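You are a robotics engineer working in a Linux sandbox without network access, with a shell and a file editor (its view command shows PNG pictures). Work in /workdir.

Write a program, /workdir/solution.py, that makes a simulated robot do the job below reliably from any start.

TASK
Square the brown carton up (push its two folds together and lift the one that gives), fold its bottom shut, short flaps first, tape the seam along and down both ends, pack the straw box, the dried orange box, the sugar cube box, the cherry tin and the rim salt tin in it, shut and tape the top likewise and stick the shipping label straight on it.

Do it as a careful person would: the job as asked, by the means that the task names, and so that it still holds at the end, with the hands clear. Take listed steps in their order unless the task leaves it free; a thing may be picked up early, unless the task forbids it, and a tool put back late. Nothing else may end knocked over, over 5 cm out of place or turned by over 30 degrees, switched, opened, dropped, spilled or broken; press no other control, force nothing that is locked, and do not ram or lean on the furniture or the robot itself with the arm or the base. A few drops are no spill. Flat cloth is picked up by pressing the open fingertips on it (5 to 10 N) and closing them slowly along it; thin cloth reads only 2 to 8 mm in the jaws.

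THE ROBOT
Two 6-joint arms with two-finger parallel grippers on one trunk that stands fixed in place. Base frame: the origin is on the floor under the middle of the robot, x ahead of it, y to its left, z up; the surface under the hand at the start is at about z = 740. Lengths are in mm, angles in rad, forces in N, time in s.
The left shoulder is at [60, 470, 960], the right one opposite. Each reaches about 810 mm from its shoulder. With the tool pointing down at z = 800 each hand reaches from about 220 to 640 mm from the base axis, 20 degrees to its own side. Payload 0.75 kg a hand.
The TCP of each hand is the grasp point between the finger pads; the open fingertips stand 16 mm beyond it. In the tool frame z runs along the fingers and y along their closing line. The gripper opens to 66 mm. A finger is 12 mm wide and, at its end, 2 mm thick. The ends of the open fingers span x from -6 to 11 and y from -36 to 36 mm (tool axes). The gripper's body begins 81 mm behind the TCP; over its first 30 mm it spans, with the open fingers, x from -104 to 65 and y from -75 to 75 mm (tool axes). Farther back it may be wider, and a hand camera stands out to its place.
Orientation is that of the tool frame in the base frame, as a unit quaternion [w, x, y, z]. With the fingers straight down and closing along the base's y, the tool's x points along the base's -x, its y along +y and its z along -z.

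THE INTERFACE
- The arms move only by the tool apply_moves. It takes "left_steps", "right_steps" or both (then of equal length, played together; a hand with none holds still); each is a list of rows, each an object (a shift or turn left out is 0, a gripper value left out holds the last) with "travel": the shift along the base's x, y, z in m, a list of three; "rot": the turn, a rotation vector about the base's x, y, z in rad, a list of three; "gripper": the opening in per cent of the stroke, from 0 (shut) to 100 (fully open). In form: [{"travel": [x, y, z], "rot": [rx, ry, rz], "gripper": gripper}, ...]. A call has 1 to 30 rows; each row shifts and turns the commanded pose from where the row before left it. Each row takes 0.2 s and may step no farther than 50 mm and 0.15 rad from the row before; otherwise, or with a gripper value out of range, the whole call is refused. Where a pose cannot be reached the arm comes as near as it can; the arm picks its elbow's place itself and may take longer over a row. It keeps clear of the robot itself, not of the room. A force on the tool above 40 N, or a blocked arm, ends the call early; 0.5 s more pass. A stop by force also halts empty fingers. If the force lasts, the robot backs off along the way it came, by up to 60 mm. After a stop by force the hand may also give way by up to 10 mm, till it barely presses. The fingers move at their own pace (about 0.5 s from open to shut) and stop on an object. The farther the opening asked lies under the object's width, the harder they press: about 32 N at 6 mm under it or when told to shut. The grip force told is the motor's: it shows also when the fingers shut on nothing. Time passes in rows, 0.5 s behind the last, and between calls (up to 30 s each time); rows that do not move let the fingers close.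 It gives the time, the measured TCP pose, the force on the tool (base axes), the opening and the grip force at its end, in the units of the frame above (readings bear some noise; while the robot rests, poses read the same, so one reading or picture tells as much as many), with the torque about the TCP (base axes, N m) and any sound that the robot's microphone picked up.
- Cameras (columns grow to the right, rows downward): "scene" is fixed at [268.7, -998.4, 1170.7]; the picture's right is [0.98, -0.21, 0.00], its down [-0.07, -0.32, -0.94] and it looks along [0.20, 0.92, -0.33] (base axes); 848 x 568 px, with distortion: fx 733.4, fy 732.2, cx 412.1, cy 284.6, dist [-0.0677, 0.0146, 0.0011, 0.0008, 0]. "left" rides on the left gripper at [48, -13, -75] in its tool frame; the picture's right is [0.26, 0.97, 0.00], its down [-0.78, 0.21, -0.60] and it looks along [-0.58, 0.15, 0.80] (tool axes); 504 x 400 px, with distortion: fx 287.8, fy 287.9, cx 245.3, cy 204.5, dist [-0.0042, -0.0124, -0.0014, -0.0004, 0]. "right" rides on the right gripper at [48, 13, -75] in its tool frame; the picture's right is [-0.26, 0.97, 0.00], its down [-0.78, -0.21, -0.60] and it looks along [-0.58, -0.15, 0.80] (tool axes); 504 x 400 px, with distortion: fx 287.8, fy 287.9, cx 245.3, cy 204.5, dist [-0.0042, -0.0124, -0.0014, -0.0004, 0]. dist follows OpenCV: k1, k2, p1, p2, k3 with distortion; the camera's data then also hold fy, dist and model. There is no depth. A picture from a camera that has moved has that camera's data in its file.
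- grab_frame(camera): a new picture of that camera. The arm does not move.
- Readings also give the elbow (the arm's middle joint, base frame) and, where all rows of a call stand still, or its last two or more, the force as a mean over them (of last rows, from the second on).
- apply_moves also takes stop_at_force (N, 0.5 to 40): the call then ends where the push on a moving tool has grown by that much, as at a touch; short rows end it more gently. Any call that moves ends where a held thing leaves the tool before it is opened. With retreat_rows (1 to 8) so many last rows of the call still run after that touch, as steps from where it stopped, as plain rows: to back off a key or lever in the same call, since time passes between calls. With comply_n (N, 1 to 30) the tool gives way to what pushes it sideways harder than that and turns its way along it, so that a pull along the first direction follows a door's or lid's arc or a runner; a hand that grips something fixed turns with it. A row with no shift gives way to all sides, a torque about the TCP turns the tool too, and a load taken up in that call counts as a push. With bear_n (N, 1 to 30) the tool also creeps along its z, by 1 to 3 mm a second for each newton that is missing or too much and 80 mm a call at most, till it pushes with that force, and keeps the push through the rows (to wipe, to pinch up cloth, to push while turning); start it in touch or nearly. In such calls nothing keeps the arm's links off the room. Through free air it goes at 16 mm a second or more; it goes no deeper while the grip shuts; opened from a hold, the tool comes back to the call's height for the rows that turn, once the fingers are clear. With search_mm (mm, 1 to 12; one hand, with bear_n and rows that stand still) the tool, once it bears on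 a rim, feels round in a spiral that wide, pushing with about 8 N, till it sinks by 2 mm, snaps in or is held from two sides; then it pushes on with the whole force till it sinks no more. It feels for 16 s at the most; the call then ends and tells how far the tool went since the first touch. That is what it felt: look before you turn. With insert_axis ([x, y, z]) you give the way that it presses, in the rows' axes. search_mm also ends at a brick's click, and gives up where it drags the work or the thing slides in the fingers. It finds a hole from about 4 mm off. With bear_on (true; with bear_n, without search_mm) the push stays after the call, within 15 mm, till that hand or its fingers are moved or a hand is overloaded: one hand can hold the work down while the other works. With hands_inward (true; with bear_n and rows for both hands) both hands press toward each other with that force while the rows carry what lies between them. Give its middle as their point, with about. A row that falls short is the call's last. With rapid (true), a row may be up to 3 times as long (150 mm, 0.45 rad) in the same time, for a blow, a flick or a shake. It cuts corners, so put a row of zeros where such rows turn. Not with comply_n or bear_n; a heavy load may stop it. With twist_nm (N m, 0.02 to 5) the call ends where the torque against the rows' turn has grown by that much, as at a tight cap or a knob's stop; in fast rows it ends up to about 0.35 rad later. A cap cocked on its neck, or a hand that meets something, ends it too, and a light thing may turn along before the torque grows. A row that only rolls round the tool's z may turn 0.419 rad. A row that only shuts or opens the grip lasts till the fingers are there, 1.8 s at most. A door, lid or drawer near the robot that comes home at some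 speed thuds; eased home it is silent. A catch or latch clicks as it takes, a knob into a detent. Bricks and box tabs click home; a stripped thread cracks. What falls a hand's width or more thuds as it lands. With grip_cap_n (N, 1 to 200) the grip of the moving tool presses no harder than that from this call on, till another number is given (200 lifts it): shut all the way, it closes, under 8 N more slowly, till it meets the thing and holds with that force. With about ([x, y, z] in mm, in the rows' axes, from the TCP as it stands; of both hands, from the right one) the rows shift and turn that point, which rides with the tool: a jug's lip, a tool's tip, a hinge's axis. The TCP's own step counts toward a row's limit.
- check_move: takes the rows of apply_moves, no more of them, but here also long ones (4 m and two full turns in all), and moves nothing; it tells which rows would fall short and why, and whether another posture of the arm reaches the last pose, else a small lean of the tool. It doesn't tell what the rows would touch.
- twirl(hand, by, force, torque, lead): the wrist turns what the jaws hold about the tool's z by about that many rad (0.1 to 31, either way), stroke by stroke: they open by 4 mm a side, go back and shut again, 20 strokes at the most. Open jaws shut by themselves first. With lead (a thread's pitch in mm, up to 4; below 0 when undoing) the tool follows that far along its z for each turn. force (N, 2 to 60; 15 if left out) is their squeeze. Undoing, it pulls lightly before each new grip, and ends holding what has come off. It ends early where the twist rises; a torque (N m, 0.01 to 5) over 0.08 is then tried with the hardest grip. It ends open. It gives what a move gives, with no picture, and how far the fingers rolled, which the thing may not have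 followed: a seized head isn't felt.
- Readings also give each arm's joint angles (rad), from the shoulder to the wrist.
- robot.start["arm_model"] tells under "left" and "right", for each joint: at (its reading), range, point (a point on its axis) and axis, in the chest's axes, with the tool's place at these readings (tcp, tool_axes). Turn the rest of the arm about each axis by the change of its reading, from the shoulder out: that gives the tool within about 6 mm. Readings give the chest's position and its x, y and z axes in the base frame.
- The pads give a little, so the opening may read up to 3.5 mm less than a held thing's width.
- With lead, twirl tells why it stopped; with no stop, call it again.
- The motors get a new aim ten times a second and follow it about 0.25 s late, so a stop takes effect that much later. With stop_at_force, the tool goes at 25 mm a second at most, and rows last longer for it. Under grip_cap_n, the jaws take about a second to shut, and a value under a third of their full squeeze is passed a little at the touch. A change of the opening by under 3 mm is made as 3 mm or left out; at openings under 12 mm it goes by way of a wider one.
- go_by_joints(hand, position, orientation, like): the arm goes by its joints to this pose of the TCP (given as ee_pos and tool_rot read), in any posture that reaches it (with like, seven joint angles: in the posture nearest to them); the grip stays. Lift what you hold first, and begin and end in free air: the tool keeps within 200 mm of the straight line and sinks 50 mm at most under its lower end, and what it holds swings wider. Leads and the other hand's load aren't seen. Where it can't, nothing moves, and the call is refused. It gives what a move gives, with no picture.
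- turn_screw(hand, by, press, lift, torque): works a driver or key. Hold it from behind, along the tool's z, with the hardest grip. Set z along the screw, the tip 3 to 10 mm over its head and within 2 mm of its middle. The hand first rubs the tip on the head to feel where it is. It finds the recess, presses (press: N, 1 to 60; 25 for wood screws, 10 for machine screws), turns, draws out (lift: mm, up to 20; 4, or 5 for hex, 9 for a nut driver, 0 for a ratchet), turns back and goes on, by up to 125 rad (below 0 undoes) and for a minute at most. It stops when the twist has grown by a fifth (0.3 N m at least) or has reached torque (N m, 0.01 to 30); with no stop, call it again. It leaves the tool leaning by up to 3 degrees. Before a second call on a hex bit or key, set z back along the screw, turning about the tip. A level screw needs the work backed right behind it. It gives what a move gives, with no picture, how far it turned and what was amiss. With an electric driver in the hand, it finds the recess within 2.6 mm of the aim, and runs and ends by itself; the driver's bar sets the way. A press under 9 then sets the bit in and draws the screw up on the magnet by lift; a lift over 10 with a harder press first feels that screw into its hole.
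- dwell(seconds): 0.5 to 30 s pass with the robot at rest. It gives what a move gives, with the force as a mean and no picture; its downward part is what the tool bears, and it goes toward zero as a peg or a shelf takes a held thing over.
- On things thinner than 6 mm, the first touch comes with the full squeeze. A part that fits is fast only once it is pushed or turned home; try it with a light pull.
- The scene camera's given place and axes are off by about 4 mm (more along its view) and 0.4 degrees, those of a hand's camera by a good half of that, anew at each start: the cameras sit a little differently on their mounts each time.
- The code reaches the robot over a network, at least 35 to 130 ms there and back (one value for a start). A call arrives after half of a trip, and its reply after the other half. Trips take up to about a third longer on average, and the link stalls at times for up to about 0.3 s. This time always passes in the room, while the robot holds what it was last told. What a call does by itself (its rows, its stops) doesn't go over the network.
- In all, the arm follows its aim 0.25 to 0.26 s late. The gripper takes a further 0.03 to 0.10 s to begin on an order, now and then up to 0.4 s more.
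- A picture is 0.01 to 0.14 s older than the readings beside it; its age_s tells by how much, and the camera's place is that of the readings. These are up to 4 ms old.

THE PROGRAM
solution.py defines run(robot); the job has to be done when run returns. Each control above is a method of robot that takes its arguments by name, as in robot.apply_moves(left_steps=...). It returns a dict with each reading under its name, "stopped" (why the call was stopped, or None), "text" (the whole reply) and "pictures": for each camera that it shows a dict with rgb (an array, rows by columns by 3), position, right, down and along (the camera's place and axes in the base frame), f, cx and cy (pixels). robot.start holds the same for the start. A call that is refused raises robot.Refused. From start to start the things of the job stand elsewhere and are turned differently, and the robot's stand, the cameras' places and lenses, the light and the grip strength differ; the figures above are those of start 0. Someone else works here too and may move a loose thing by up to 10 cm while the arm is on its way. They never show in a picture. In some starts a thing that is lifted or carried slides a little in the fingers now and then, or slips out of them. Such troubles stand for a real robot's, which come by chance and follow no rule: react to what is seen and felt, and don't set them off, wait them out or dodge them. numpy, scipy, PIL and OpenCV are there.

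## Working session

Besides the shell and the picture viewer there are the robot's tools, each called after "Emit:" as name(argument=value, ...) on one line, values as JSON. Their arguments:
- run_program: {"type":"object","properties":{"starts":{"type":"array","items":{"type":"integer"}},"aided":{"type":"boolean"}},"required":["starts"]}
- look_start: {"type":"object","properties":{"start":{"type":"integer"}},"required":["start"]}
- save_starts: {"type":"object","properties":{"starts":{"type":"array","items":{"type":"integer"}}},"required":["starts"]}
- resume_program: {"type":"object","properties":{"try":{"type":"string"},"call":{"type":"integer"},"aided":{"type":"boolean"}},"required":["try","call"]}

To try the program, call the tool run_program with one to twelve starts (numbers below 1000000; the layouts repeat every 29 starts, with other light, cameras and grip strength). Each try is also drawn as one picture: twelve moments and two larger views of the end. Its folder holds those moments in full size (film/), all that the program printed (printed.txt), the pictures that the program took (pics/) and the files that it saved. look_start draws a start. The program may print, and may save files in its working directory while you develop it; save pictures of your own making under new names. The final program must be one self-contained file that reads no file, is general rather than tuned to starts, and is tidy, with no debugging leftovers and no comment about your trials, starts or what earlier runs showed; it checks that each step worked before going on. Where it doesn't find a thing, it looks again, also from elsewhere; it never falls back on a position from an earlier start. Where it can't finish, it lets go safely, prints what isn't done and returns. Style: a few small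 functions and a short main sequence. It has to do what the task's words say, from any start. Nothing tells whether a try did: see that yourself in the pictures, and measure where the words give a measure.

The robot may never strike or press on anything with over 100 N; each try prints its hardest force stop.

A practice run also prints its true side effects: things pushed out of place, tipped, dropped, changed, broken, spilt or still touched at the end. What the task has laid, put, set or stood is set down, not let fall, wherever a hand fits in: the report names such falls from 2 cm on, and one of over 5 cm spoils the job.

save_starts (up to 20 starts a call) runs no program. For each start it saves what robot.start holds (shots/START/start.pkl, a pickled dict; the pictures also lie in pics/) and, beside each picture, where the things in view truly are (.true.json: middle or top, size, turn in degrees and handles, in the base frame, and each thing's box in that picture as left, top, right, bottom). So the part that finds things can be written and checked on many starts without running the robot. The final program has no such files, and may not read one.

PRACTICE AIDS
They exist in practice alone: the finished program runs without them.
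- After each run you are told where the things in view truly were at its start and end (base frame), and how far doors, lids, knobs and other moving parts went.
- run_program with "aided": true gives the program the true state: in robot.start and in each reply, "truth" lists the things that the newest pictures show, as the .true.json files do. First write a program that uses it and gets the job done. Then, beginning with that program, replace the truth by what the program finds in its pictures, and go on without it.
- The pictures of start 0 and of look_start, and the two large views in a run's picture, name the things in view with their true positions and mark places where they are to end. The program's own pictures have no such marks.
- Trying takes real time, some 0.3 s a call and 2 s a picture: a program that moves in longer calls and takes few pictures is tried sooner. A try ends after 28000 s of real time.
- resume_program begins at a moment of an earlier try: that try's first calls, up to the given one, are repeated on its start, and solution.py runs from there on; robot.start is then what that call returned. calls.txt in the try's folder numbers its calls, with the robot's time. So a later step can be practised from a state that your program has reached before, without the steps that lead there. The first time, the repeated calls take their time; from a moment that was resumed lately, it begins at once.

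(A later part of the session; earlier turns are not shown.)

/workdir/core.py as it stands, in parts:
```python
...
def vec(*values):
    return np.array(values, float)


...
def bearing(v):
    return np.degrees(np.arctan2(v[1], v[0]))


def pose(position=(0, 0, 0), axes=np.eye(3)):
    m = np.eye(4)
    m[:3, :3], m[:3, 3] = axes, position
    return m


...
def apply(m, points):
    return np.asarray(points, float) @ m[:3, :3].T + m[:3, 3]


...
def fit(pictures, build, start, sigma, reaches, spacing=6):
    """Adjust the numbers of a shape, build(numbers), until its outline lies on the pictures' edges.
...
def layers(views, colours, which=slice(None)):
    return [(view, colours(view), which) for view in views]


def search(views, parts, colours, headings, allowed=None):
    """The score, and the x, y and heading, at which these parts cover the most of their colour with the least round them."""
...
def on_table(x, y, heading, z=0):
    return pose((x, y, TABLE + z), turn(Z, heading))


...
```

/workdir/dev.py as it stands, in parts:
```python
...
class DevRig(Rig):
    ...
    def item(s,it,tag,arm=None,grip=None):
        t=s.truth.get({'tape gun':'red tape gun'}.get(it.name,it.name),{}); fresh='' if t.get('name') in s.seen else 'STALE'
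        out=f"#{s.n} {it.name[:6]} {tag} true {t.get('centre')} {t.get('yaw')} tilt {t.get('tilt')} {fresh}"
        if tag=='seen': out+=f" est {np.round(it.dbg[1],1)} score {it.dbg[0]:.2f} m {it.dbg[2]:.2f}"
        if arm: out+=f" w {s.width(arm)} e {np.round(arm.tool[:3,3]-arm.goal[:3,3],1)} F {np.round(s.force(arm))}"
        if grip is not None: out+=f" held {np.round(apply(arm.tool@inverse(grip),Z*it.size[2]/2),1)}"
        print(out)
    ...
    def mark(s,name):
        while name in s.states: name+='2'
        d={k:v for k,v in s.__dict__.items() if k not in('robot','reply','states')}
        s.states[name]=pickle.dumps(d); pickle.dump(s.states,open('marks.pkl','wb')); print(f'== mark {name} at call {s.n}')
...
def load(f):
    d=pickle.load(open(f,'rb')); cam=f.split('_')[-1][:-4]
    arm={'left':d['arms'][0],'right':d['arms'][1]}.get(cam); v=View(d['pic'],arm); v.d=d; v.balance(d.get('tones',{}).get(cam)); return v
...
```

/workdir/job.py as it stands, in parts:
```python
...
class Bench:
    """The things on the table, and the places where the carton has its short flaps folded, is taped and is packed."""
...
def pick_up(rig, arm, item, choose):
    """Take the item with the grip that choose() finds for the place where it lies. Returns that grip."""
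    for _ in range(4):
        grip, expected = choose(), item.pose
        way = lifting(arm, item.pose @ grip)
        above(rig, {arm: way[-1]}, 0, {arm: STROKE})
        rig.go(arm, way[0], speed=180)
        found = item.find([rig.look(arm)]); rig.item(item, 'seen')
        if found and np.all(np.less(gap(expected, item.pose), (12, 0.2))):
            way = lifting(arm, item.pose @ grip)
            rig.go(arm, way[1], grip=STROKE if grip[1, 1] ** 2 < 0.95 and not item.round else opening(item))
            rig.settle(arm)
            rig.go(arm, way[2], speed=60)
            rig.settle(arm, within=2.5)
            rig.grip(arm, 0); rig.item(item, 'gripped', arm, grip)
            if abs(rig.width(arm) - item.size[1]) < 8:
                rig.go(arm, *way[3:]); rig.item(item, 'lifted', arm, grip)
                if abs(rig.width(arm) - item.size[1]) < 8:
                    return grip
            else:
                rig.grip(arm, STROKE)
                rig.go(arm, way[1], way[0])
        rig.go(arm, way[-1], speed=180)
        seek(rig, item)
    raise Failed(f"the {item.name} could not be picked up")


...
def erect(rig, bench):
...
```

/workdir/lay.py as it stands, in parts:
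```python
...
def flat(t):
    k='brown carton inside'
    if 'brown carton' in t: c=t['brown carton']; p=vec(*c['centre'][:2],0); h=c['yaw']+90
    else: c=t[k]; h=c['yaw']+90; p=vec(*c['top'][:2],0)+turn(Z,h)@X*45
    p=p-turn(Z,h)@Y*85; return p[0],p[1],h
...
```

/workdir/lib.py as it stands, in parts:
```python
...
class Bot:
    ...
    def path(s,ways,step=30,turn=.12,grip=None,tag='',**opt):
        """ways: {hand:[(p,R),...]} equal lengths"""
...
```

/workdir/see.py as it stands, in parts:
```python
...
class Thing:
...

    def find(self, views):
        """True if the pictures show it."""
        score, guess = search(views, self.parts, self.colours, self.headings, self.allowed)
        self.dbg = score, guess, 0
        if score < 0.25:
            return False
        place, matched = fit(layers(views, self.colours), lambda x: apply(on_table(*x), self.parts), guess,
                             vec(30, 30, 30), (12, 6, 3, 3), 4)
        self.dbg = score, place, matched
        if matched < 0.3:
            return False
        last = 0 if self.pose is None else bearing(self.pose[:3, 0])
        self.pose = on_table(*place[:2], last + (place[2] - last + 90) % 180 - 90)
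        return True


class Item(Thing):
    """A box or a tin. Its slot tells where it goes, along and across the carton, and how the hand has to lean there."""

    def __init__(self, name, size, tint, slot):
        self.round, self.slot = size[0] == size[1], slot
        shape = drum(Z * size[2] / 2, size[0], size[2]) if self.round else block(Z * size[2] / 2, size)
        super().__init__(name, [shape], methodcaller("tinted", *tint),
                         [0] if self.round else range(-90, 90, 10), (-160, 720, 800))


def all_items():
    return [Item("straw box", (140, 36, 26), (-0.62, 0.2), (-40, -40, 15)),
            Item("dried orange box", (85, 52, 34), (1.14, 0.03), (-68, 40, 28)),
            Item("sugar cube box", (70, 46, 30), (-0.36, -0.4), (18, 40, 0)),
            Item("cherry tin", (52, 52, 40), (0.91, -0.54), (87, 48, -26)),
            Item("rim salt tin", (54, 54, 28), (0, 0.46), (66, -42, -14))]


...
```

View /workdir/v/m.png

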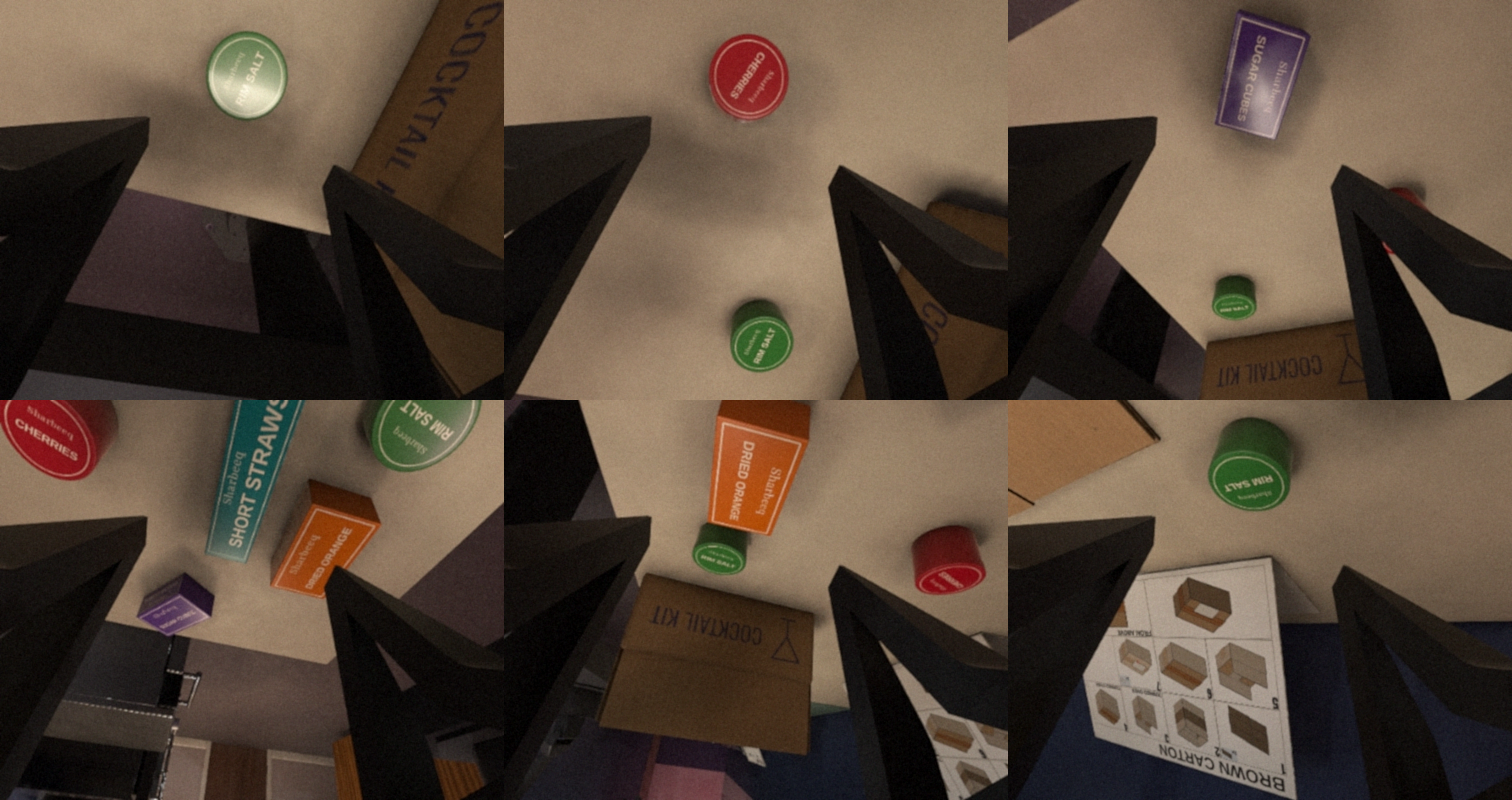

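```bash
cd /workdir && python - <<'E'
s=open('see.py').read()
a,b=s.index('    def find(self, views):'),s.index('class Item(')
s=s[:a]+'''    def find(self, views):
        """True if the pictures show it. Glare may hide its colour but for its edges, so its last place is tried too."""
        score, guess = search(views, self.parts, self.colours, self.headings, self.allowed)
        last = vec(0, 0, 0) if self.pose is None else vec(*self.pose[:2, 3], bearing(self.pose[:3, 0]))
        self.dbg = score, guess, 0
        for start in [guess] * int(score > 0.25) + [last] * (self.pose is not None):
            place, matched = fit(layers(views, self.colours), lambda x: apply(on_table(*x), self.parts), start,
                                 vec(30, 30, 30), (12, 6, 3, 3), 4)
            self.dbg = score, place, matched
            if matched > 0.3:
                self.pose = on_table(*place[:2], last[2] + (place[2] - last[2] + 90) % 180 - 90)
                return True
        return False


'''+s[b:]
open('see.py','w').write(s)
s=open('job.py').read()
s=s.replace('''    for _ in range(4):
        grip, expected''','''    for attempt in range(4):
        grip, expected''').replace("if found and np.all(","if (found or attempt) and np.all(")
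open('job.py','w').write(s)
E
cat > p6.py <<'E'
from job import *
from dev import *
v=load(f'runs/084_start0/p_349_left.pkl'); it=all_items()[4]; it.pose=on_table(398,234,0); print(it.find([v]),it.dbg)
E
python p6.py
cat > solution.py <<'E'
import sys; sys.path.insert(0,'/workdir')
from gun import *
from job import *
def run(robot):
    g=DevRig(robot); b=g.mem['bench']=Bench(g)
    for t in (*b.items,b.gun,b.label): g.item(t,'seen')
    print(b.flat[:2,3],np.round([b.short,b.taping,b.packing]).tolist()); g.mark('bench')
    erect(g,b)
E
```

```text
True (np.float32(0.04496647), array([395.33, 235.18,  -5.73]), np.float64(0.39285714285714285))
```

Emit:
run_program(starts=[11,24,19,9], aided=true)

```text
start 11: the program crashed; ended at 154 s after 75 calls; force stops 1, the hardest at 40 N; side effects: kit carton back is still touched; picture: runs/085_start11/film.png
truly, at the start (base frame, mm): straw box middle [314.0, 294.0, 753.0], turned 51.0 degrees; brown carton inside top [317.0, -9.0, 828.0], turned -63.0 degrees; dried orange box middle [441.0, 288.0, 757.0], turned -171.0 degrees; sugar cube box middle [576.0, 175.0, 755.0], turned 166.0 degrees; cherry tin middle [422.0, 422.0, 760.0], turned -68.0 degrees; rim salt tin middle [553.0, 364.0, 754.0], turned -127.0 degrees; shipping label middle [564.0, -554.0, 815.0], turned -58.0 degrees; brown carton back bottom flap middle [350.0, -183.0, 752.0], turned to 0.0 degrees (shut 90.0, open 0.0); brown carton back wall middle [433.0, -140.0, 752.0], turned to 178.0 degrees (shut 90.0, open 0.0); brown carton front bottom flap middle [273.0, -31.0, 742.0], turned to 0.0 degrees (shut 90.0, open 0.0); brown carton left bottom flap middle [261.0, 2.0, 749.0], turned to 0.0 degrees (shut 90.0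, open 0.0); brown carton left wall middle [341.0, 43.0, 749.0], turned to 2.0 degrees (shut 90.0, open 0.0); brown carton right bottom flap middle [369.0, -212.0, 745.0], turned to -0.0 degrees (shut 90.0, open 0.0); brown carton back top flap middle [517.0, -98.0, 752.0], turned to 0.0 degrees (shut 90.0, open 0.0); brown carton front top flap middle [441.0, 54.0, 742.0], turned to 0.0 degrees (shut 90.0, open 0.0); brown carton left top flap middle [421.0, 83.0, 749.0], turned to 0.0 degrees (shut 90.0, open 0.0)
truly, at the end (base frame, mm): brown carton middle [363.0, 3.0, 742.0], turned -63.0 degrees; straw box middle [314.0, 294.0, 753.0], turned 51.0 degrees; brown carton inside top [323.0, -17.0, 828.0], turned -63.0 degrees; dried orange box middle [441.0, 288.0, 757.0], turned -171.0 degrees; sugar cube box middle [483.0, 194.0, 755.0], turned 119.0 degrees; cherry tin middle [422.0, 422.0, 760.0], turned -68.0 degrees; rim salt tin middle [553.0, 364.0, 754.0], turned -127.0 degrees; shipping label middle [564.0, -554.0, 815.0], turned -58.0 degrees; brown carton right wall middle [455.0, -180.0, 745.0], turned to 2.0 degrees (shut 90.0, open 0.0); brown carton left wall middle [347.0, 35.0, 749.0], turned to 2.0 degrees (shut 90.0, open 0.0); red tape gun middle [477.0, -354.0, 769.0], turned 1.0 degrees; brown carton right top flap middle [535.0, -140.0, 745.0], turned to -0.0 degrees (shut 90.0, open 0.0); brown carton back wall middle [439.0, -149.0, 752.0], turned to 178.0 degrees (shut 90.0, open 0.0); brown carton left bottom flap middle [267.0, -5.0, 749.0], turned to 0.0 degrees (shut 90.0, open 0.0); brown carton left top flap middle [428.0, 75.0, 749.0], turned to 0.0 degrees (shut 90.0, open 0.0); brown carton back top flap middle [523.0, -107.0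, 752.0], turned to 0.0 degrees (shut 90.0, open 0.0)
truly, parts that move: brown carton back bottom flap turns from 90 (shut) to 0 (open) degrees: 0 at the start, 0 to 0 on the way, 0 at the end; brown carton back wall turns from 90 (shut) to 0 (open) degrees: 178 at the start, 178 to 178 on the way, 178 at the end; brown carton front bottom flap turns from 90 (shut) to 0 (open) degrees: 0 at the start, 0 to 0 on the way, 0 at the end; brown carton left bottom flap turns from 90 (shut) to 0 (open) degrees: 0 at the start, 0 to 0 on the way, 0 at the end; brown carton left wall turns from 90 (shut) to 0 (open) degrees: 2 at the start, 2 to 2 on the way, 2 at the end; brown carton right bottom flap turns from 90 (shut) to 0 (open) degrees: -0 at the start, -0 to -0 on the way, -0 at the end; brown carton back top flap turns from 90 (shut) to 0 (open) degrees: 0 at the start, 0 to 0 on the way, 0 at the end; brown carton front top flap turns from 90 (shut) to 0 (open) degrees: 0 at the start, 0 to 0 on the way, 0 at the end
3] [[410.0, -30.0, 3.0], [410.0, -70.0, 60.0], [410.0, 26.0, 85.0]]
== mark bench at call 48
#51 sugar  seen true [576.0, 175.0, 755.0] 166.0 tilt 0  est [571.4 180.9 -13.8] score 0.85 m 1.14
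#56 sugar  gripped true [577.0, 174.0, 755.0] 166.0 tilt 0  w 45.1 e [ 1.6 -0.8  0.3] F [-11.   7.   3.] held [573.1 180.  755.3]
#57 sugar  lifted true [576.0, 176.0, 976.0] 165.0 tilt 0  w 45.1 e [ 0.4  0.6 -3.5] F [-1.  2. -7.] held [571.8 181.5 976.5]
#61 sugar  over true [478.0, 203.0, 787.0] 119.0 tilt 1  w 45.1 e [ 0.5 -0.5 -0.7] F [ 3. -2.  3.]
#62 sugar  down true [483.0, 194.0, 755.0] 119.0 tilt 0  w 45.1 e [-0.   0.9  0.4] F [-8.  6.  4.]
#63 sugar  open true [483.0, 194.0, 755.0] 119.0 tilt 0  w 59.1 e [-0.4  0.8  0.3] F [-3.  2. -0.]
#64 sugar  left true [483.0, 194.0, 755.0] 119.0 tilt 0  w 59.1 e [-0.5 -0.3 -1. ] F [-10.   6.  -3.]
== mark cleared at call 67
  #75 >> ['stopped in row 9 (left hand): the force on the tool passed its limit at 40 N (the readings are from after the stop); the commanded pose is now the measured one']
Traceback (most recent call last):
  File "solution.py", line 8, in run
    erect(g,b)
    ~~~~~^^^^^
  File "/workdir/job.py", line 181, in erect
    lying, square, _ = locate(rig, square_up(rig, bench.flat)); rig.where(lying, square)
                                   ~~~~~~~~~^^^^^^^^^^^^^^^^^
  File "/workdir/steps.py", line 53, in square_up
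    both(rig, [hands(*stage) for stage in ((2, 8), (6, 25), (10, 25))], speed=25); rig.angles('10')
    ~~~~^^^^^^^^^^^^^^^^^^^^^^^^^^^^^^^^^^^^^^^^^^^^^^^^^^^^^^^^^^^^^^^^^^^^^^^^^
  File "/workdir/steps.py", line 30, in both
    return rig.move(dict(zip(rig.arms, zip(*pairs))), **options)
           ~~~~~~~~^^^^^^^^^^^^^^^^^^^^^^^^^^^^^^^^^^^^^^^^^^^^^
  File "/workdir/core.py", line 273, in move
    self.play({arm: track[1:] for arm, track in tracks.items()}, grips, **options)
    ~~~~~~~~~^^^^^^^^^^^^^^^^^^^^^^^^^^^^^^^^^^^^^^^^^^^^^^^^^^^^^^^^^^^^^^^^^^^^^
  File "/workdir/core.py", line 261, in play
    raise Failed(f"a move was cut short: {reply['stopped'] or 'out of reach'}")
core.Failed: a move was cut short: stopped in row 9 (left hand): the force on the tool passed its limit at 40 N (the readings are from after the stop); the commanded pose is now the measured one

start 24: the program ran to its end; ended at 227 s after 108 calls; force stops 0; side effects: none; picture: runs/085_start24/film.png
truly, at the start (base frame, mm): brown carton middle [393.0, 115.0, 742.0], turned -87.0 degrees; straw box middle [299.0, 346.0, 753.0], turned 110.0 degrees; brown carton inside top [349.0, 113.0, 828.0], turned -87.0 degrees; dried orange box middle [446.0, 407.0, 757.0], turned 95.0 degrees; sugar cube box middle [438.0, 298.0, 755.0], turned 8.0 degrees; cherry tin middle [335.0, 516.0, 760.0], turned 77.0 degrees; rim salt tin middle [480.0, 502.0, 754.0], turned -155.0 degrees; shipping label middle [411.0, -461.0, 815.0], turned -61.0 degrees; brown carton back bottom flap middle [307.0, -59.0, 752.0], turned to 0.0 degrees (shut 90.0, open 0.0); brown carton front bottom flap middle [299.0, 110.0, 742.0], turned to 0.0 degrees (shut 90.0, open 0.0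); brown carton right bottom flap middle [312.0, -94.0, 745.0], turned to -0.0 degrees (shut 90.0, open 0.0); brown carton back wall middle [401.0, -55.0, 752.0], turned to 178.0 degrees (shut 90.0, open 0.0); brown carton left bottom flap middle [302.0, 146.0, 749.0], turned to 0.0 degrees (shut 90.0, open 0.0); brown carton right wall middle [402.0, -90.0, 745.0], turned to 2.0 degrees (shut 90.0, open 0.0); brown carton left wall middle [392.0, 150.0, 749.0], turned to 2.0 degrees (shut 90.0, open 0.0); brown carton back top flap middle [494.0, -51.0, 752.0], turned to 0.0 degrees (shut 90.0, open 0.0)
truly, at the end (base frame, mm): brown carton middle [323.0, -11.0, 876.0], turned -87.0 degrees; straw box middle [299.0, 346.0, 753.0], turned 110.0 degrees; brown carton inside top [410.0, -6.0, 921.0], turned -87.0 degrees; dried orange box middle [446.0, 407.0, 757.0], turned 95.0 degrees; sugar cube box middle [380.0, 339.0, 755.0], turned 120.0 degrees; cherry tin middle [335.0, 516.0, 760.0], turned 77.0 degrees; rim salt tin middle [480.0, 502.0, 754.0], turned -155.0 degrees; shipping label middle [411.0, -461.0, 815.0], turned -61.0 degrees; brown carton left bottom flap middle [405.0, 113.0, 966.0], turned to -0.0 degrees (shut 90.0, open 0.0); brown carton right bottom flap middle [416.0, -130.0, 966.0], turned to 0.0 degrees (shut 90.0, open 0.0); brown carton left wall middle [405.0, 113.0, 876.0], turned to 88.5 degrees (shut 90.0, open 0.0); brown carton right wall middle [416.0, -130.0, 876.0], turned to 88.5 degrees (shut 90.0, open 0.0); brown carton back bottom flap middle [497.0, -7.0, 970.0], turned to 0.0 degrees (shut 90.0, open 0.0); brown carton front bottom flap middle [323.0, -11.0, 970.0], turned to 0.0 degrees (shut 90.0, open 0.0); brown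 carton back wall middle [497.0, -7.0, 876.0], turned to 91.5 degrees (shut 90.0, open 0.0); brown carton left top flap middle [405.0, 113.0, 787.0], turned to -0.0 degrees (shut 90.0, open 0.0)
truly, parts that move: brown carton back bottom flap turns from 90 (shut) to 0 (open) degrees: 0 at the start, 0 to 0 on the way, 0 at the end; brown carton front bottom flap turns from 90 (shut) to 0 (open) degrees: 0 at the start, 0 to 0 on the way, 0 at the end; brown carton right bottom flap turns from 90 (shut) to 0 (open) degrees: -0 at the start, -0 to -0 on the way, 0 at the end; brown carton back wall turns from 90 (shut) to 0 (open) degrees: 178 at the start, 45 to 178 on the way, 91.5 at the end; brown carton left bottom flap turns from 90 (shut) to 0 (open) degrees: 0 at the start, 0 to 0 on the way, -0 at the end; brown carton right wall turns from 90 (shut) to 0 (open) degrees: 2 at the start, 2 to 135 on the way, 88.5 at the end; brown carton left wall turns from 90 (shut) to 0 (open) degrees: 2 at the start, 2 to 135 on the way, 88.5 at the end; brown carton back top flap turns from 90 (shut) to 0 (open) degrees: 0 at the start, 0 to 0 on the way, 0 at the end
4
[397.07  31.34] [[410.0, -10.0, 3.0], [375.0, -35.0, 60.0], [410.0, 26.0, 85.0]]
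== mark bench at call 51
#54 sugar  seen true [438.0, 298.0, 755.0] 8.0 tilt 0  est [439.5 301.    8.8] score 0.79 m 0.72
#57 sugar  gripped true [438.0, 300.0, 755.0] 8.0 tilt 0  w 45.2 e [-0.6  0.2 -0.2] F [-1.  1.  8.] held [438.9 301.2 754.8]
#58 sugar  lifted true [437.0, 300.0, 976.0] 9.0 tilt 1  w 45.2 e [-0.9 -0.3 -2.2] F [ 1. -1. -6.] held [438.6 300.8 977.8]
#67 sugar  over true [381.0, 339.0, 790.0] 120.0 tilt 0  w 45.2 e [ 0.3 -0.7 -0.3] F [-0.  1. -8.]
#68 sugar  down true [380.0, 339.0, 756.0] 120.0 tilt 0  w 45.2 e [-0.7 -0.2  1.3] F [ 2. -1.  3.]
#69 sugar  open true [380.0, 339.0, 755.0] 120.0 tilt 0  w 59.2 e [-1.  -0.1  0.6] F [-1.  1.  4.]
#70 sugar  left true [380.0, 339.0, 755.0] 120.0 tilt 0  w 59.2 e [-0.9 -0.6 -2. ] F [ 2.  0. -5.]
== mark cleared at call 73
#81 10 front [402.0, 112.0, 743.0] -89.0 0 in [358.0, 111.0, 830.0] -89.0 lw=2.3 rw=2.3
#82 25 front [405.0, 111.0, 742.0] -88.0 0 in [360.0, 109.0, 829.0] -88.0 lw=20.5 rw=20.5
#84 85 front [404.0, -59.0, 746.0] -87.0 1 in [361.0, -63.0, 833.0] -87.0 lw=88.6 rw=88.6
#85 held front [405.0, -59.0, 745.0] -86.0 1 in [362.0, -64.0, 832.0] -86.0 lw=89.1 rw=89.1
#86 left up front [407.0, -59.0, 742.0] -87.0 1 in [363.0, -62.0, 830.0] -87.0 lw=88.2 rw=88.2
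#87 105 front [409.0, -55.0, 742.0] -89.0 0 in [365.0, -56.0, 828.0] -89.0 lw=106.3 rw=106.3
#88 left off front [409.0, -55.0, 742.0] -89.0 0 in [364.0, -56.0, 828.0] -89.0 lw=106.6 rw=106.6
#89 120 front [409.0, -55.0, 742.0] -89.0 0 in [364.0, -56.0, 828.0] -89.0 lw=120.9 rw=120.9
#90 135 front [410.0, -57.0, 742.0] -90.0 0 in [365.0, -58.0, 828.0] -90.0 lw=135.0 rw=135.0
#92 90 front [409.0, -57.0, 742.0] -90.0 1 in [365.0, -57.0, 830.0] -90.0 lw=98.2 rw=98.2
#93 free front [409.0, -57.0, 742.0] -90.0 0 in [364.0, -57.0, 828.0] -90.0 lw=93.5 rw=93.5
#96 located [409.2 -49.8 828.6] 0.0 sq 93.5 [] m 0.72 | #96  =
== mark square at call 96
#97 above =
#101 near =
#103 grip front [412.0, -53.0, 742.0] -90.0 0 in [367.0, -53.0, 828.0] -90.0 lw=90.7 rw=90.7
#104 lifted front [407.0, -51.0, 828.0] -90.0 1 in [364.0, -50.0, 915.0] -90.0 lw=89.5 rw=89.5
#105 turned front [321.0, -14.0, 924.0] -87.0 90 in [408.0, -9.0, 968.0] -87.0 lw=88.3 rw=88.3
#106 down front [323.0, -13.0, 880.0] -87.0 90 in [409.0, -10.0, 924.0] -87.0 lw=89.1 rw=89.1
#108 free front [323.0, -11.0, 876.0] -87.0 90 in [410.0, -6.0, 921.0] -87.0 lw=88.5 rw=88.5
== mark stood at call 108

start 19: the program crashed; ended at 161 s after 75 calls; force stops 0; side effects: kit sugar was dropped, not set down; sugar cube box was let fall 6 cm into its place; picture: runs/085_start19/film.png
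truly, at the start (base frame, mm): brown carton middle [375.0, -15.0, 742.0], turned -90.0 degrees; straw box middle [330.0, 192.0, 753.0], turned -117.0 degrees; brown carton inside top [330.0, -15.0, 828.0], turned -90.0 degrees; dried orange box middle [557.0, 307.0, 757.0], turned -117.0 degrees; sugar cube box middle [553.0, -103.0, 755.0], turned -68.0 degrees; cherry tin middle [418.0, 332.0, 760.0], turned 9.0 degrees; rim salt tin middle [458.0, 171.0, 754.0], turned -150.0 degrees; shipping label middle [465.0, -555.0, 815.0], turned -90.0 degrees; brown carton back wall middle [375.0, -185.0, 752.0], turned to 178.0 degrees (shut 90.0, open 0.0); brown carton back bottom flap middle [281.0, -185.0, 752.0], turned to 0.0 degrees (shut 90.0, open 0.0); brown carton right wall middle [375.0, -220.0, 745.0], turned to 2.0 degrees (shut 90.0, open 0.0); brown carton right bottom flap middle [285.0, -220.0, 745.0], turned to -0.0 degrees (shut 90.0, open 0.0); brown carton front bottom flap middle [281.0, -15.0, 742.0], turned to 0.0 degrees (shut 90.0, open 0.0); brown carton left wall middle [375.0, 20.0, 749.0], turned to 2.0 degrees (shut 90.0, open 0.0); brown carton left bottom flap middle [285.0, 20.0, 749.0], turned to 0.0 degrees (shut 90.0, open 0.0); brown carton back top flap middle [469.0, -185.0, 752.0], turned to 0.0 degrees (shut 90.0, open 0.0)
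truly, at the end (base frame, mm): straw box middle [330.0, 192.0, 753.0], turned -117.0 degrees; brown carton inside top [332.0, -16.0, 828.0], turned -90.0 degrees; dried orange box middle [557.0, 307.0, 757.0], turned -117.0 degrees; sugar cube box middle [382.0, 14.0, 786.0], turned 90.0 degrees; cherry tin middle [418.0, 332.0, 760.0], turned 9.0 degrees; rim salt tin middle [458.0, 171.0, 754.0], turned -150.0 degrees; shipping label middle [465.0, -555.0, 815.0], turned -90.0 degrees; brown carton left wall middle [377.0, 19.0, 749.0], turned to 2.0 degrees (shut 90.0, open 0.0); brown carton left top flap middle [467.0, 18.0, 749.0], turned to -0.0 degrees (shut 90.0, open 0.0); brown carton left bottom flap middle [287.0, 19.0, 749.0], turned to -0.0 degrees (shut 90.0, open 0.0); brown carton front top flap middle [471.0, -17.0, 742.0], turned to 0.0 degrees (shut 90.0, open 0.0); brown carton front bottom flap middle [283.0, -16.0, 742.0], turned to 0.1 degrees (shut 90.0, open 0.0); brown carton back wall middle [376.0, -186.0, 752.0], turned to 178.0 degrees (shut 90.0, open 0.0); brown carton back top flap middle [470.0, -187.0, 752.0], turned to 0.0 degrees (shut 90.0, open 0.0); brown carton back bottom flap middle [282.0, -186.0, 752.0], turned to 0.0 degrees (shut 90.0, open 0.0); brown carton right wall middle [376.0, -221.0, 745.0], turned to 2.0 degrees (shut 90.0, open 0.0)
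truly, parts that move: brown carton back wall turns from 90 (shut) to 0 (open) degrees: 178 at the start, 178 to 178 on the way, 178 at the end; brown carton back bottom flap turns from 90 (shut) to 0 (open) degrees: 0 at the start, 0 to 0 on the way, 0 at the end; brown carton right wall turns from 90 (shut) to 0 (open) degrees: 2 at the start, 2 to 2 on the way, 2 at the end; brown carton right bottom flap turns from 90 (shut) to 0 (open) degrees: -0 at the start, -0 to -0 on the way, -0 at the end; brown carton front bottom flap turns from 90 (shut) to 0 (open) degrees: 0 at the start, 0 to 0.1 on the way, 0.1 at the end; brown carton left wall turns from 90 (shut) to 0 (open) degrees: 2 at the start, 2 to 2 on the way, 2 at the end; brown carton left bottom flap turns from 90 (shut) to 0 (open) degrees: 0 at the start, 0 to 0 on the way, -0 at the end; brown carton back top flap turns from 90 (shut) to 0 (open) degrees: 0 at the start, 0 to 0 on the way, 0 at the end
 -97.0, 980.0] -83.0 tilt 0  w 50.0 e [ 2.1 -2.3 -1.3] F [ 0.  0. -6.] held [ 555.9 -103.4  978.7]
#59 sugar  over true [380.0, -11.0, 796.0] -74.0 tilt 1  w 49.7 e [-0.3  0.8 -0.3] F [-7. -6.  3.]
#60 sugar  down true [379.0, 10.0, 766.0] -74.0 tilt 1  w 49.7 e [-0.7  1.1 -0.8] F [-6. -8.  3.]
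#61 sugar  open true [379.0, 10.0, 766.0] -74.0 tilt 2  w 58.8 e [-0.5  1.9 -0.9] F [-0.  0.  0.]
#62 sugar  left true [379.0, 10.0, 766.0] -74.0 tilt 2  w 58.8 e [-0.7  0.3 -0.5] F [-9. -9. -3.]
#68 sugar  seen true [379.0, 10.0, 766.0] -74.0 tilt 2  est [385.1   4.7 -73.1] score 0.82 m 0.45
#74 sugar  gripped true [380.0, 8.0, 766.0] -75.0 tilt 2  w 45.5 e [ 0.1 -2.6  2.2] F [-7. 10.  4.] held [385.3   2.  757.2]
  #75 >> ['stopped in row 10 (left hand): the held thing left the tool; the commanded pose is now the measured one']
Traceback (most recent call last):
  File "solution.py", line 8, in run
    erect(g,b)
    ~~~~~^^^^^
  File "/workdir/job.py", line 179, in erect
    clear_away(rig, bench, item, (bench.flat, (274, 410, 20)))
    ~~~~~~~~~~^^^^^^^^^^^^^^^^^^^^^^^^^^^^^^^^^^^^^^^^^^^^^^^^
  File "/workdir/job.py", line 155, in clear_away
    move_item(rig, bench, left, item, obstacle, lambda grip: free_spot(left, bench, item, grip, obstacle))
    ~~~~~~~~~^^^^^^^^^^^^^^^^^^^^^^^^^^^^^^^^^^^^^^^^^^^^^^^^^^^^^^^^^^^^^^^^^^^^^^^^^^^^^^^^^^^^^^^^^^^^^
  File "/workdir/job.py", line 139, in move_item
    grip = pick_up(rig, arm, item, choose)
  File "/workdir/job.py", line 109, in pick_up
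    rig.go(arm, *way[3:]); rig.item(item, 'lifted', arm, grip)
    ~~~~~~^^^^^^^^^^^^^^^
  File "/workdir/core.py", line 276, in go
    self.move({arm: poses}, grips=None if grip is None else {arm: grip}, **options)
    ~~~~~~~~~^^^^^^^^^^^^^^^^^^^^^^^^^^^^^^^^^^^^^^^^^^^^^^^^^^^^^^^^^^^^^^^^^^^^^^
  File "/workdir/core.py", line 273, in move
    self.play({arm: track[1:] for arm, track in tracks.items()}, grips, **options)
    ~~~~~~~~~^^^^^^^^^^^^^^^^^^^^^^^^^^^^^^^^^^^^^^^^^^^^^^^^^^^^^^^^^^^^^^^^^^^^^
  File "/workdir/core.py", line 261, in play
    raise Failed(f"a move was cut short: {reply['stopped'] or 'out of reach'}")
core.Failed: a move was cut short: stopped in row 10 (left hand): the held thing left the tool; the commanded pose is now the measured one

start 9: the program crashed; ended at 112 s after 58 calls; force stops 1, the hardest at 40 N; side effects: none; picture: runs/085_start9/film.png
truly, at the start (base frame, mm): brown carton middle [525.0, 185.0, 742.0], turned -90.0 degrees; straw box middle [383.0, 546.0, 753.0], turned -90.0 degrees; brown carton inside top [480.0, 185.0, 828.0], turned -90.0 degrees; dried orange box middle [704.0, 212.0, 757.0], turned -92.0 degrees; sugar cube box middle [499.0, 435.0, 755.0], turned 97.0 degrees; cherry tin middle [638.0, 438.0, 760.0], turned 84.0 degrees; rim salt tin middle [607.0, 576.0, 754.0], turned 12.0 degrees; shipping label middle [615.0, -355.0, 815.0], turned -90.0 degrees; brown carton back bottom flap middle [431.0, 15.0, 752.0], turned to 0.0 degrees (shut 90.0, open 0.0); brown carton right bottom flap middle [435.0, -20.0, 745.0], turned to -0.0 degrees (shut 90.0, open 0.0); brown carton front bottom flap middle [431.0, 185.0, 742.0], turned to 0.0 degrees (shut 90.0, open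 0.0); brown carton back wall middle [525.0, 15.0, 752.0], turned to 178.0 degrees (shut 90.0, open 0.0); brown carton left bottom flap middle [435.0, 220.0, 749.0], turned to 0.0 degrees (shut 90.0, open 0.0); brown carton left wall middle [525.0, 220.0, 749.0], turned to 2.0 degrees (shut 90.0, open 0.0); brown carton back top flap middle [619.0, 15.0, 752.0], turned to 0.0 degrees (shut 90.0, open 0.0); red tape gun middle [564.0, -213.0, 769.0], turned 5.0 degrees
truly, at the end (base frame, mm): brown carton middle [525.0, 185.0, 742.0], turned -90.0 degrees; straw box middle [383.0, 546.0, 753.0], turned -90.0 degrees; brown carton inside top [480.0, 185.0, 828.0], turned -90.0 degrees; dried orange box middle [709.0, 187.0, 757.0], turned -107.0 degrees; sugar cube box middle [499.0, 435.0, 755.0], turned 97.0 degrees; cherry tin middle [638.0, 438.0, 760.0], turned 84.0 degrees; rim salt tin middle [607.0, 576.0, 754.0], turned 12.0 degrees; shipping label middle [615.0, -355.0, 815.0], turned -90.0 degrees; brown carton left top flap middle [615.0, 220.0, 749.0], turned to 0.0 degrees (shut 90.0, open 0.0); brown carton front top flap middle [619.0, 185.0, 742.0], turned to 0.0 degrees (shut 90.0, open 0.0); brown carton left wall middle [525.0, 220.0, 749.0], turned to 2.0 degrees (shut 90.0, open 0.0); brown carton back top flap middle [619.0, 15.0, 752.0], turned to 0.0 degrees (shut 90.0, open 0.0); leaflet middle [919.0, 100.0, 873.0], turned -90.0 degrees; brown carton left bottom flap middle [435.0, 220.0, 749.0], turned to 0.0 degrees (shut 90.0, open 0.0); brown carton front bottom flap middle [431.0, 185.0, 742.0], turned to 0.0 degrees (shut 90.0, open 0.0); brown carton back wall middle [525.0, 15.0, 752.0], turned to 178.0 degrees (shut 90.0, open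 0.0)
truly, parts that move: brown carton back bottom flap turns from 90 (shut) to 0 (open) degrees: 0 at the start, 0 to 0 on the way, 0 at the end; brown carton right bottom flap turns from 90 (shut) to 0 (open) degrees: -0 at the start, -0 to -0 on the way, -0 at the end; brown carton front bottom flap turns from 90 (shut) to 0 (open) degrees: 0 at the start, 0 to 0 on the way, 0 at the end; brown carton back wall turns from 90 (shut) to 0 (open) degrees: 178 at the start, 178 to 178 on the way, 178 at the end; brown carton left bottom flap turns from 90 (shut) to 0 (open) degrees: 0 at the start, 0 to 0 on the way, 0 at the end; brown carton left wall turns from 90 (shut) to 0 (open) degrees: 2 at the start, 2 to 2 on the way, 2 at the end; brown carton back top flap turns from 90 (shut) to 0 (open) degrees: 0 at the start, 0 to 0 on the way, 0 at the end; brown carton right wall turns from 90 (shut) to 0 (open) degrees: 2 at the start, 2 to 2 on the way, 2 at the end
, 546.0, 753.0] -90.0 tilt 0  est [380.1 544.  -89.9] score 0.91 m 0.68
#48 dried  seen true [704.0, 212.0, 757.0] -92.0 tilt 0  est [700.4 208.7  84.4] score 0.78 m 0.65
#48 sugar  seen true [499.0, 435.0, 755.0] 97.0 tilt 0  est [497.1 431.9 -83. ] score 0.86 m 0.74
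#48 cherry seen true [638.0, 438.0, 760.0] 84.0 tilt 0  est [637.  434.9  -1.1] score 0.88 m 0.89
#48 rim sa seen true [607.0, 576.0, 754.0] 12.0 tilt 0  est [604.  574.4  48.4] score 0.62 m 0.95
#48 tape g seen true [564.0, -213.0, 769.0] 5.0 tilt 0 STALE est [ 562.8 -216.6    3.7] score 0.54 m 0.36
#48 shippi seen true [615.0, -355.0, 815.0] -90.0 tilt 0  est [ 611.9 -355.8   -0.1] score 0.83 m 0.42
[521.19  97.97] [[461.0, -10.0, 3.0], [426.0, -55.0, 60.0], [461.0, 72.0, 85.0]]
== mark bench at call 48
#51 dried  seen true [704.0, 212.0, 757.0] -92.0 tilt 0  est [700.8 209.6 -89.2] score 0.74 m 0.43
  #58 >> ['stopped in row 1 (left hand): the force on the tool passed its limit at 40 N (the readings are from after the stop); the commanded pose is now the measured one']
Traceback (most recent call last):
  File "solution.py", line 8, in run
    erect(g,b)
    ~~~~~^^^^^
  File "/workdir/job.py", line 179, in erect
    clear_away(rig, bench, item, (bench.flat, (274, 410, 20)))
    ~~~~~~~~~~^^^^^^^^^^^^^^^^^^^^^^^^^^^^^^^^^^^^^^^^^^^^^^^^
  File "/workdir/job.py", line 155, in clear_away
    move_item(rig, bench, left, item, obstacle, lambda grip: free_spot(left, bench, item, grip, obstacle))
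    ~~~~~~~~~^^^^^^^^^^^^^^^^^^^^^^^^^^^^^^^^^^^^^^^^^^^^^^^^^^^^^^^^^^^^^^^^^^^^^^^^^^^^^^^^^^^^^^^^^^^^^
  File "/workdir/job.py", line 139, in move_item
    grip = pick_up(rig, arm, item, choose)
  File "/workdir/job.py", line 107, in pick_up
    rig.grip(arm, 0); rig.item(item, 'gripped', arm, grip)
    ~~~~~~~~^^^^^^^^
  File "/workdir/core.py", line 291, in grip
    self.play({arm: [arm.q]}, {arm: width}, **options)
    ~~~~~~~~~^^^^^^^^^^^^^^^^^^^^^^^^^^^^^^^^^^^^^^^^^
  File "/workdir/core.py", line 261, in play
    raise Failed(f"a move was cut short: {reply['stopped'] or 'out of reach'}")
core.Failed: a move was cut short: stopped in row 1 (left hand): the force on the tool passed its limit at 40 N (the readings are from after the stop); the commanded pose is now the measured one
```

```bash
cd /workdir; ls -d --full-time runs/08[5-9]*
```

```text
drwxr-xr-x 4 agent agent 4096 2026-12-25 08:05:16.333914627 +0000 runs/085_start11
drwxr-xr-x 4 agent agent 4096 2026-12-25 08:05:08.681914971 +0000 runs/085_start19
drwxr-xr-x 4 agent agent 4096 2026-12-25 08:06:56.465910130 +0000 runs/085_start24
drwxr-xr-x 4 agent agent 4096 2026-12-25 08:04:12.721917484 +0000 runs/085_start9
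```

```bash
cd /workdir
cat > pr.sh <<'E'
#!/bin/bash
# pr.sh run_startN from to
awk -v a=${2:-0} -v b=${3:-9999} '{ if (match($0,/#[0-9]+/)) n=substr($0,RSTART+1,RLENGTH-1)+0; if (n>=a && n<=b) print }' /workdir/runs/$1/printed.txt | grep -v '^  File\|^    ' | sed 's/\.0\b//g' | cut -c1-${4:-190}
E
chmod +x pr.sh; ./pr.sh 085_start19 0 60; ./pr.sh 085_start11 0 50; ./pr.sh 085_start24 0 51;  tail -9 runs/085_start11/calls.txt; tail -9 runs/085_start9/calls.txt; cat mont.py
```

```text
#48 straw  seen true [330, 192, 753] -117 tilt 0  est [330.  192.7  62.8] score 0.81 m 0.98
#48 dried  seen true [557, 307, 757] -117 tilt 0  est [558.3 308.7  62.2] score 0.84 m 0.74
#48 sugar  seen true [553, -103, 755] -68 tilt 0  est [556.1 -98.2 -70.3] score 0.82 m 0.66
#48 cherry seen true [418, 332, 760] 9 tilt 0  est [420.  338.3  -0.6] score 0.54 m 0.62
#48 rim sa seen true [458, 171, 754] -150 tilt 0  est [461.  174.8   0.6] score 0.70 m 0.80
#48 tape g seen true [414, -413, 769] 5 tilt 0  est [ 418.3 -415.     3.5] score 0.42 m 0.34
#48 shippi seen true [465, -555, 815] -90 tilt 0  est [ 471.2 -552.8   -0.4] score 0.80 m 0.59
[377.28 -98.57] [[410, -30, 3], [410, -70, 60], [390, 11, 85]]
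== mark bench at call 48
#51 sugar  seen true [553, -103, 755] -68 tilt 0  est [ 553.6 -101.1  -68.7] score 0.78 m 0.70
#55 sugar  gripped true [560, -95, 755] -83 tilt 0  w 50 e [ 2.4 -1.  -1. ] F [-5. -2.  2.] held [ 556.  -102.1  754. ]
#56 sugar  lifted true [559, -97, 980] -83 tilt 0  w 50 e [ 2.1 -2.3 -1.3] F [ 0.  0. -6.] held [ 555.9 -103.4  978.7]
#59 sugar  over true [380, -11, 796] -74 tilt 1  w 49.7 e [-0.3  0.8 -0.3] F [-7. -6.  3.]
#60 sugar  down true [379, 10, 766] -74 tilt 1  w 49.7 e [-0.7  1.1 -0.8] F [-6. -8.  3.]
#48 straw  seen true [314, 294, 753] 51 tilt 0  est [309.5 296.   51.9] score 0.75 m 1.00
#48 dried  seen true [441, 288, 757] -171 tilt 0  est [434.9 296.6  10.1] score 0.61 m 0.64
#48 sugar  seen true [576, 175, 755] 166 tilt 0  est [573.  173.8 -15.3] score 0.66 m 0.76
#48 cherry seen true [422, 422, 760] -68 tilt 0  est [416.7 427.4 -13.1] score 0.68 m 0.68
#48 rim sa seen true [553, 364, 754] -127 tilt 0  est [551.2 369.6  39.3] score 0.87 m 0.97
#48 tape g seen true [464, -330, 769] 5 tilt 0  est [ 467.9 -325.7    5.6] score 0.47 m 0.42
#48 shippi seen true [564, -554, 815] -58 tilt 0  est [ 570.4 -548.4   32.8] score 0.82 m 0.49
[393.83 -59.63] [[410, -30, 3], [410, -70, 60], [410, 26, 85]]
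== mark bench at call 48
#51 straw  seen true [299, 346, 753] 110 tilt 0  est [294.6 342.3 -69.5] score 0.76 m 0.69
#51 dried  seen true [446, 407, 757] 95 tilt 0  est [446.6 405.9 -84.8] score 0.61 m 0.58
#51 sugar  seen true [438, 298, 755] 8 tilt 0  est [438.1 301.9   8.3] score 0.68 m 0.54
#51 cherry seen true [335, 516, 760] 77 tilt 0  est [334.3 516.8  39.7] score 0.89 m 0.65
#51 rim sa seen true [480, 502, 754] -155 tilt 0  est [483.  506.9  17.1] score 0.28 m 0.76
#51 tape g seen true [433, -244, 769] 16 tilt 0  est [ 435.1 -244.    15.8] score 0.47 m 0.35
#51 shippi seen true [411, -461, 815] -61 tilt 0  est [ 410.8 -460.3   27.5] score 0.77 m 0.44
[397.07  31.34] [[410, -10, 3], [375, -35, 60], [410, 26, 85]]
== mark bench at call 51
67 140.1 s apply_moves
68 144.7 s apply_moves
69 146.4 s apply_moves
70 148.4 s apply_moves
71 149.2 s apply_moves
72 150.0 s apply_moves
73 150.9 s apply_moves
74 152.0 s apply_moves
75 154.2 s apply_moves
50 104.9 s apply_moves
51 105.0 s grab_frame
52 106.6 s apply_moves
53 107.4 s apply_moves
54 108.5 s apply_moves
55 109.3 s apply_moves
56 110.0 s apply_moves
57 110.8 s apply_moves
58 111.7 s apply_moves
import sys,glob,cv2,numpy as np,os
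# mont.py run pattern cols scale
run=sorted(glob.glob(f'/workdir/runs/{sys.argv[1]}*'))[-1] if sys.argv[1]!='last' else sorted(glob.glob('/workdir/runs/*'),key=os.path.getmtime)[-1]
fs=sorted(sum([glob.glob(f'{run}/{p}') for p in sys.argv[2].split(',')],[])); cols=int(sys.argv[3]); H=int(sys.argv[4])
ims=[]
for f in fs:
    im=cv2.imread(f); s=H/im.shape[0]
    im=cv2.resize(im,None,fx=s,fy=s,interpolation=cv2.INTER_CUBIC if s>1 else cv2.INTER_AREA)
    im=np.clip(255*(im/255.)**.75,0,255).astype(np.uint8)
    cv2.putText(im,os.path.basename(f)[:-4],(5,18),0,.6,(0,255,255),2); ims.append(im)
W=max(i.shape[1] for i in ims)
ims=[np.pad(i,((0,H-i.shape[0]),(0,W-i.shape[1]),(0,0))) for i in ims]
while len(ims)%cols: ims.append(ims[0]*0)
cv2.imwrite('/workdir/v/m.png',np.vstack([np.hstack(ims[i:i+cols]) for i in range(0,len(ims),cols)])); print(run,len(fs))
```

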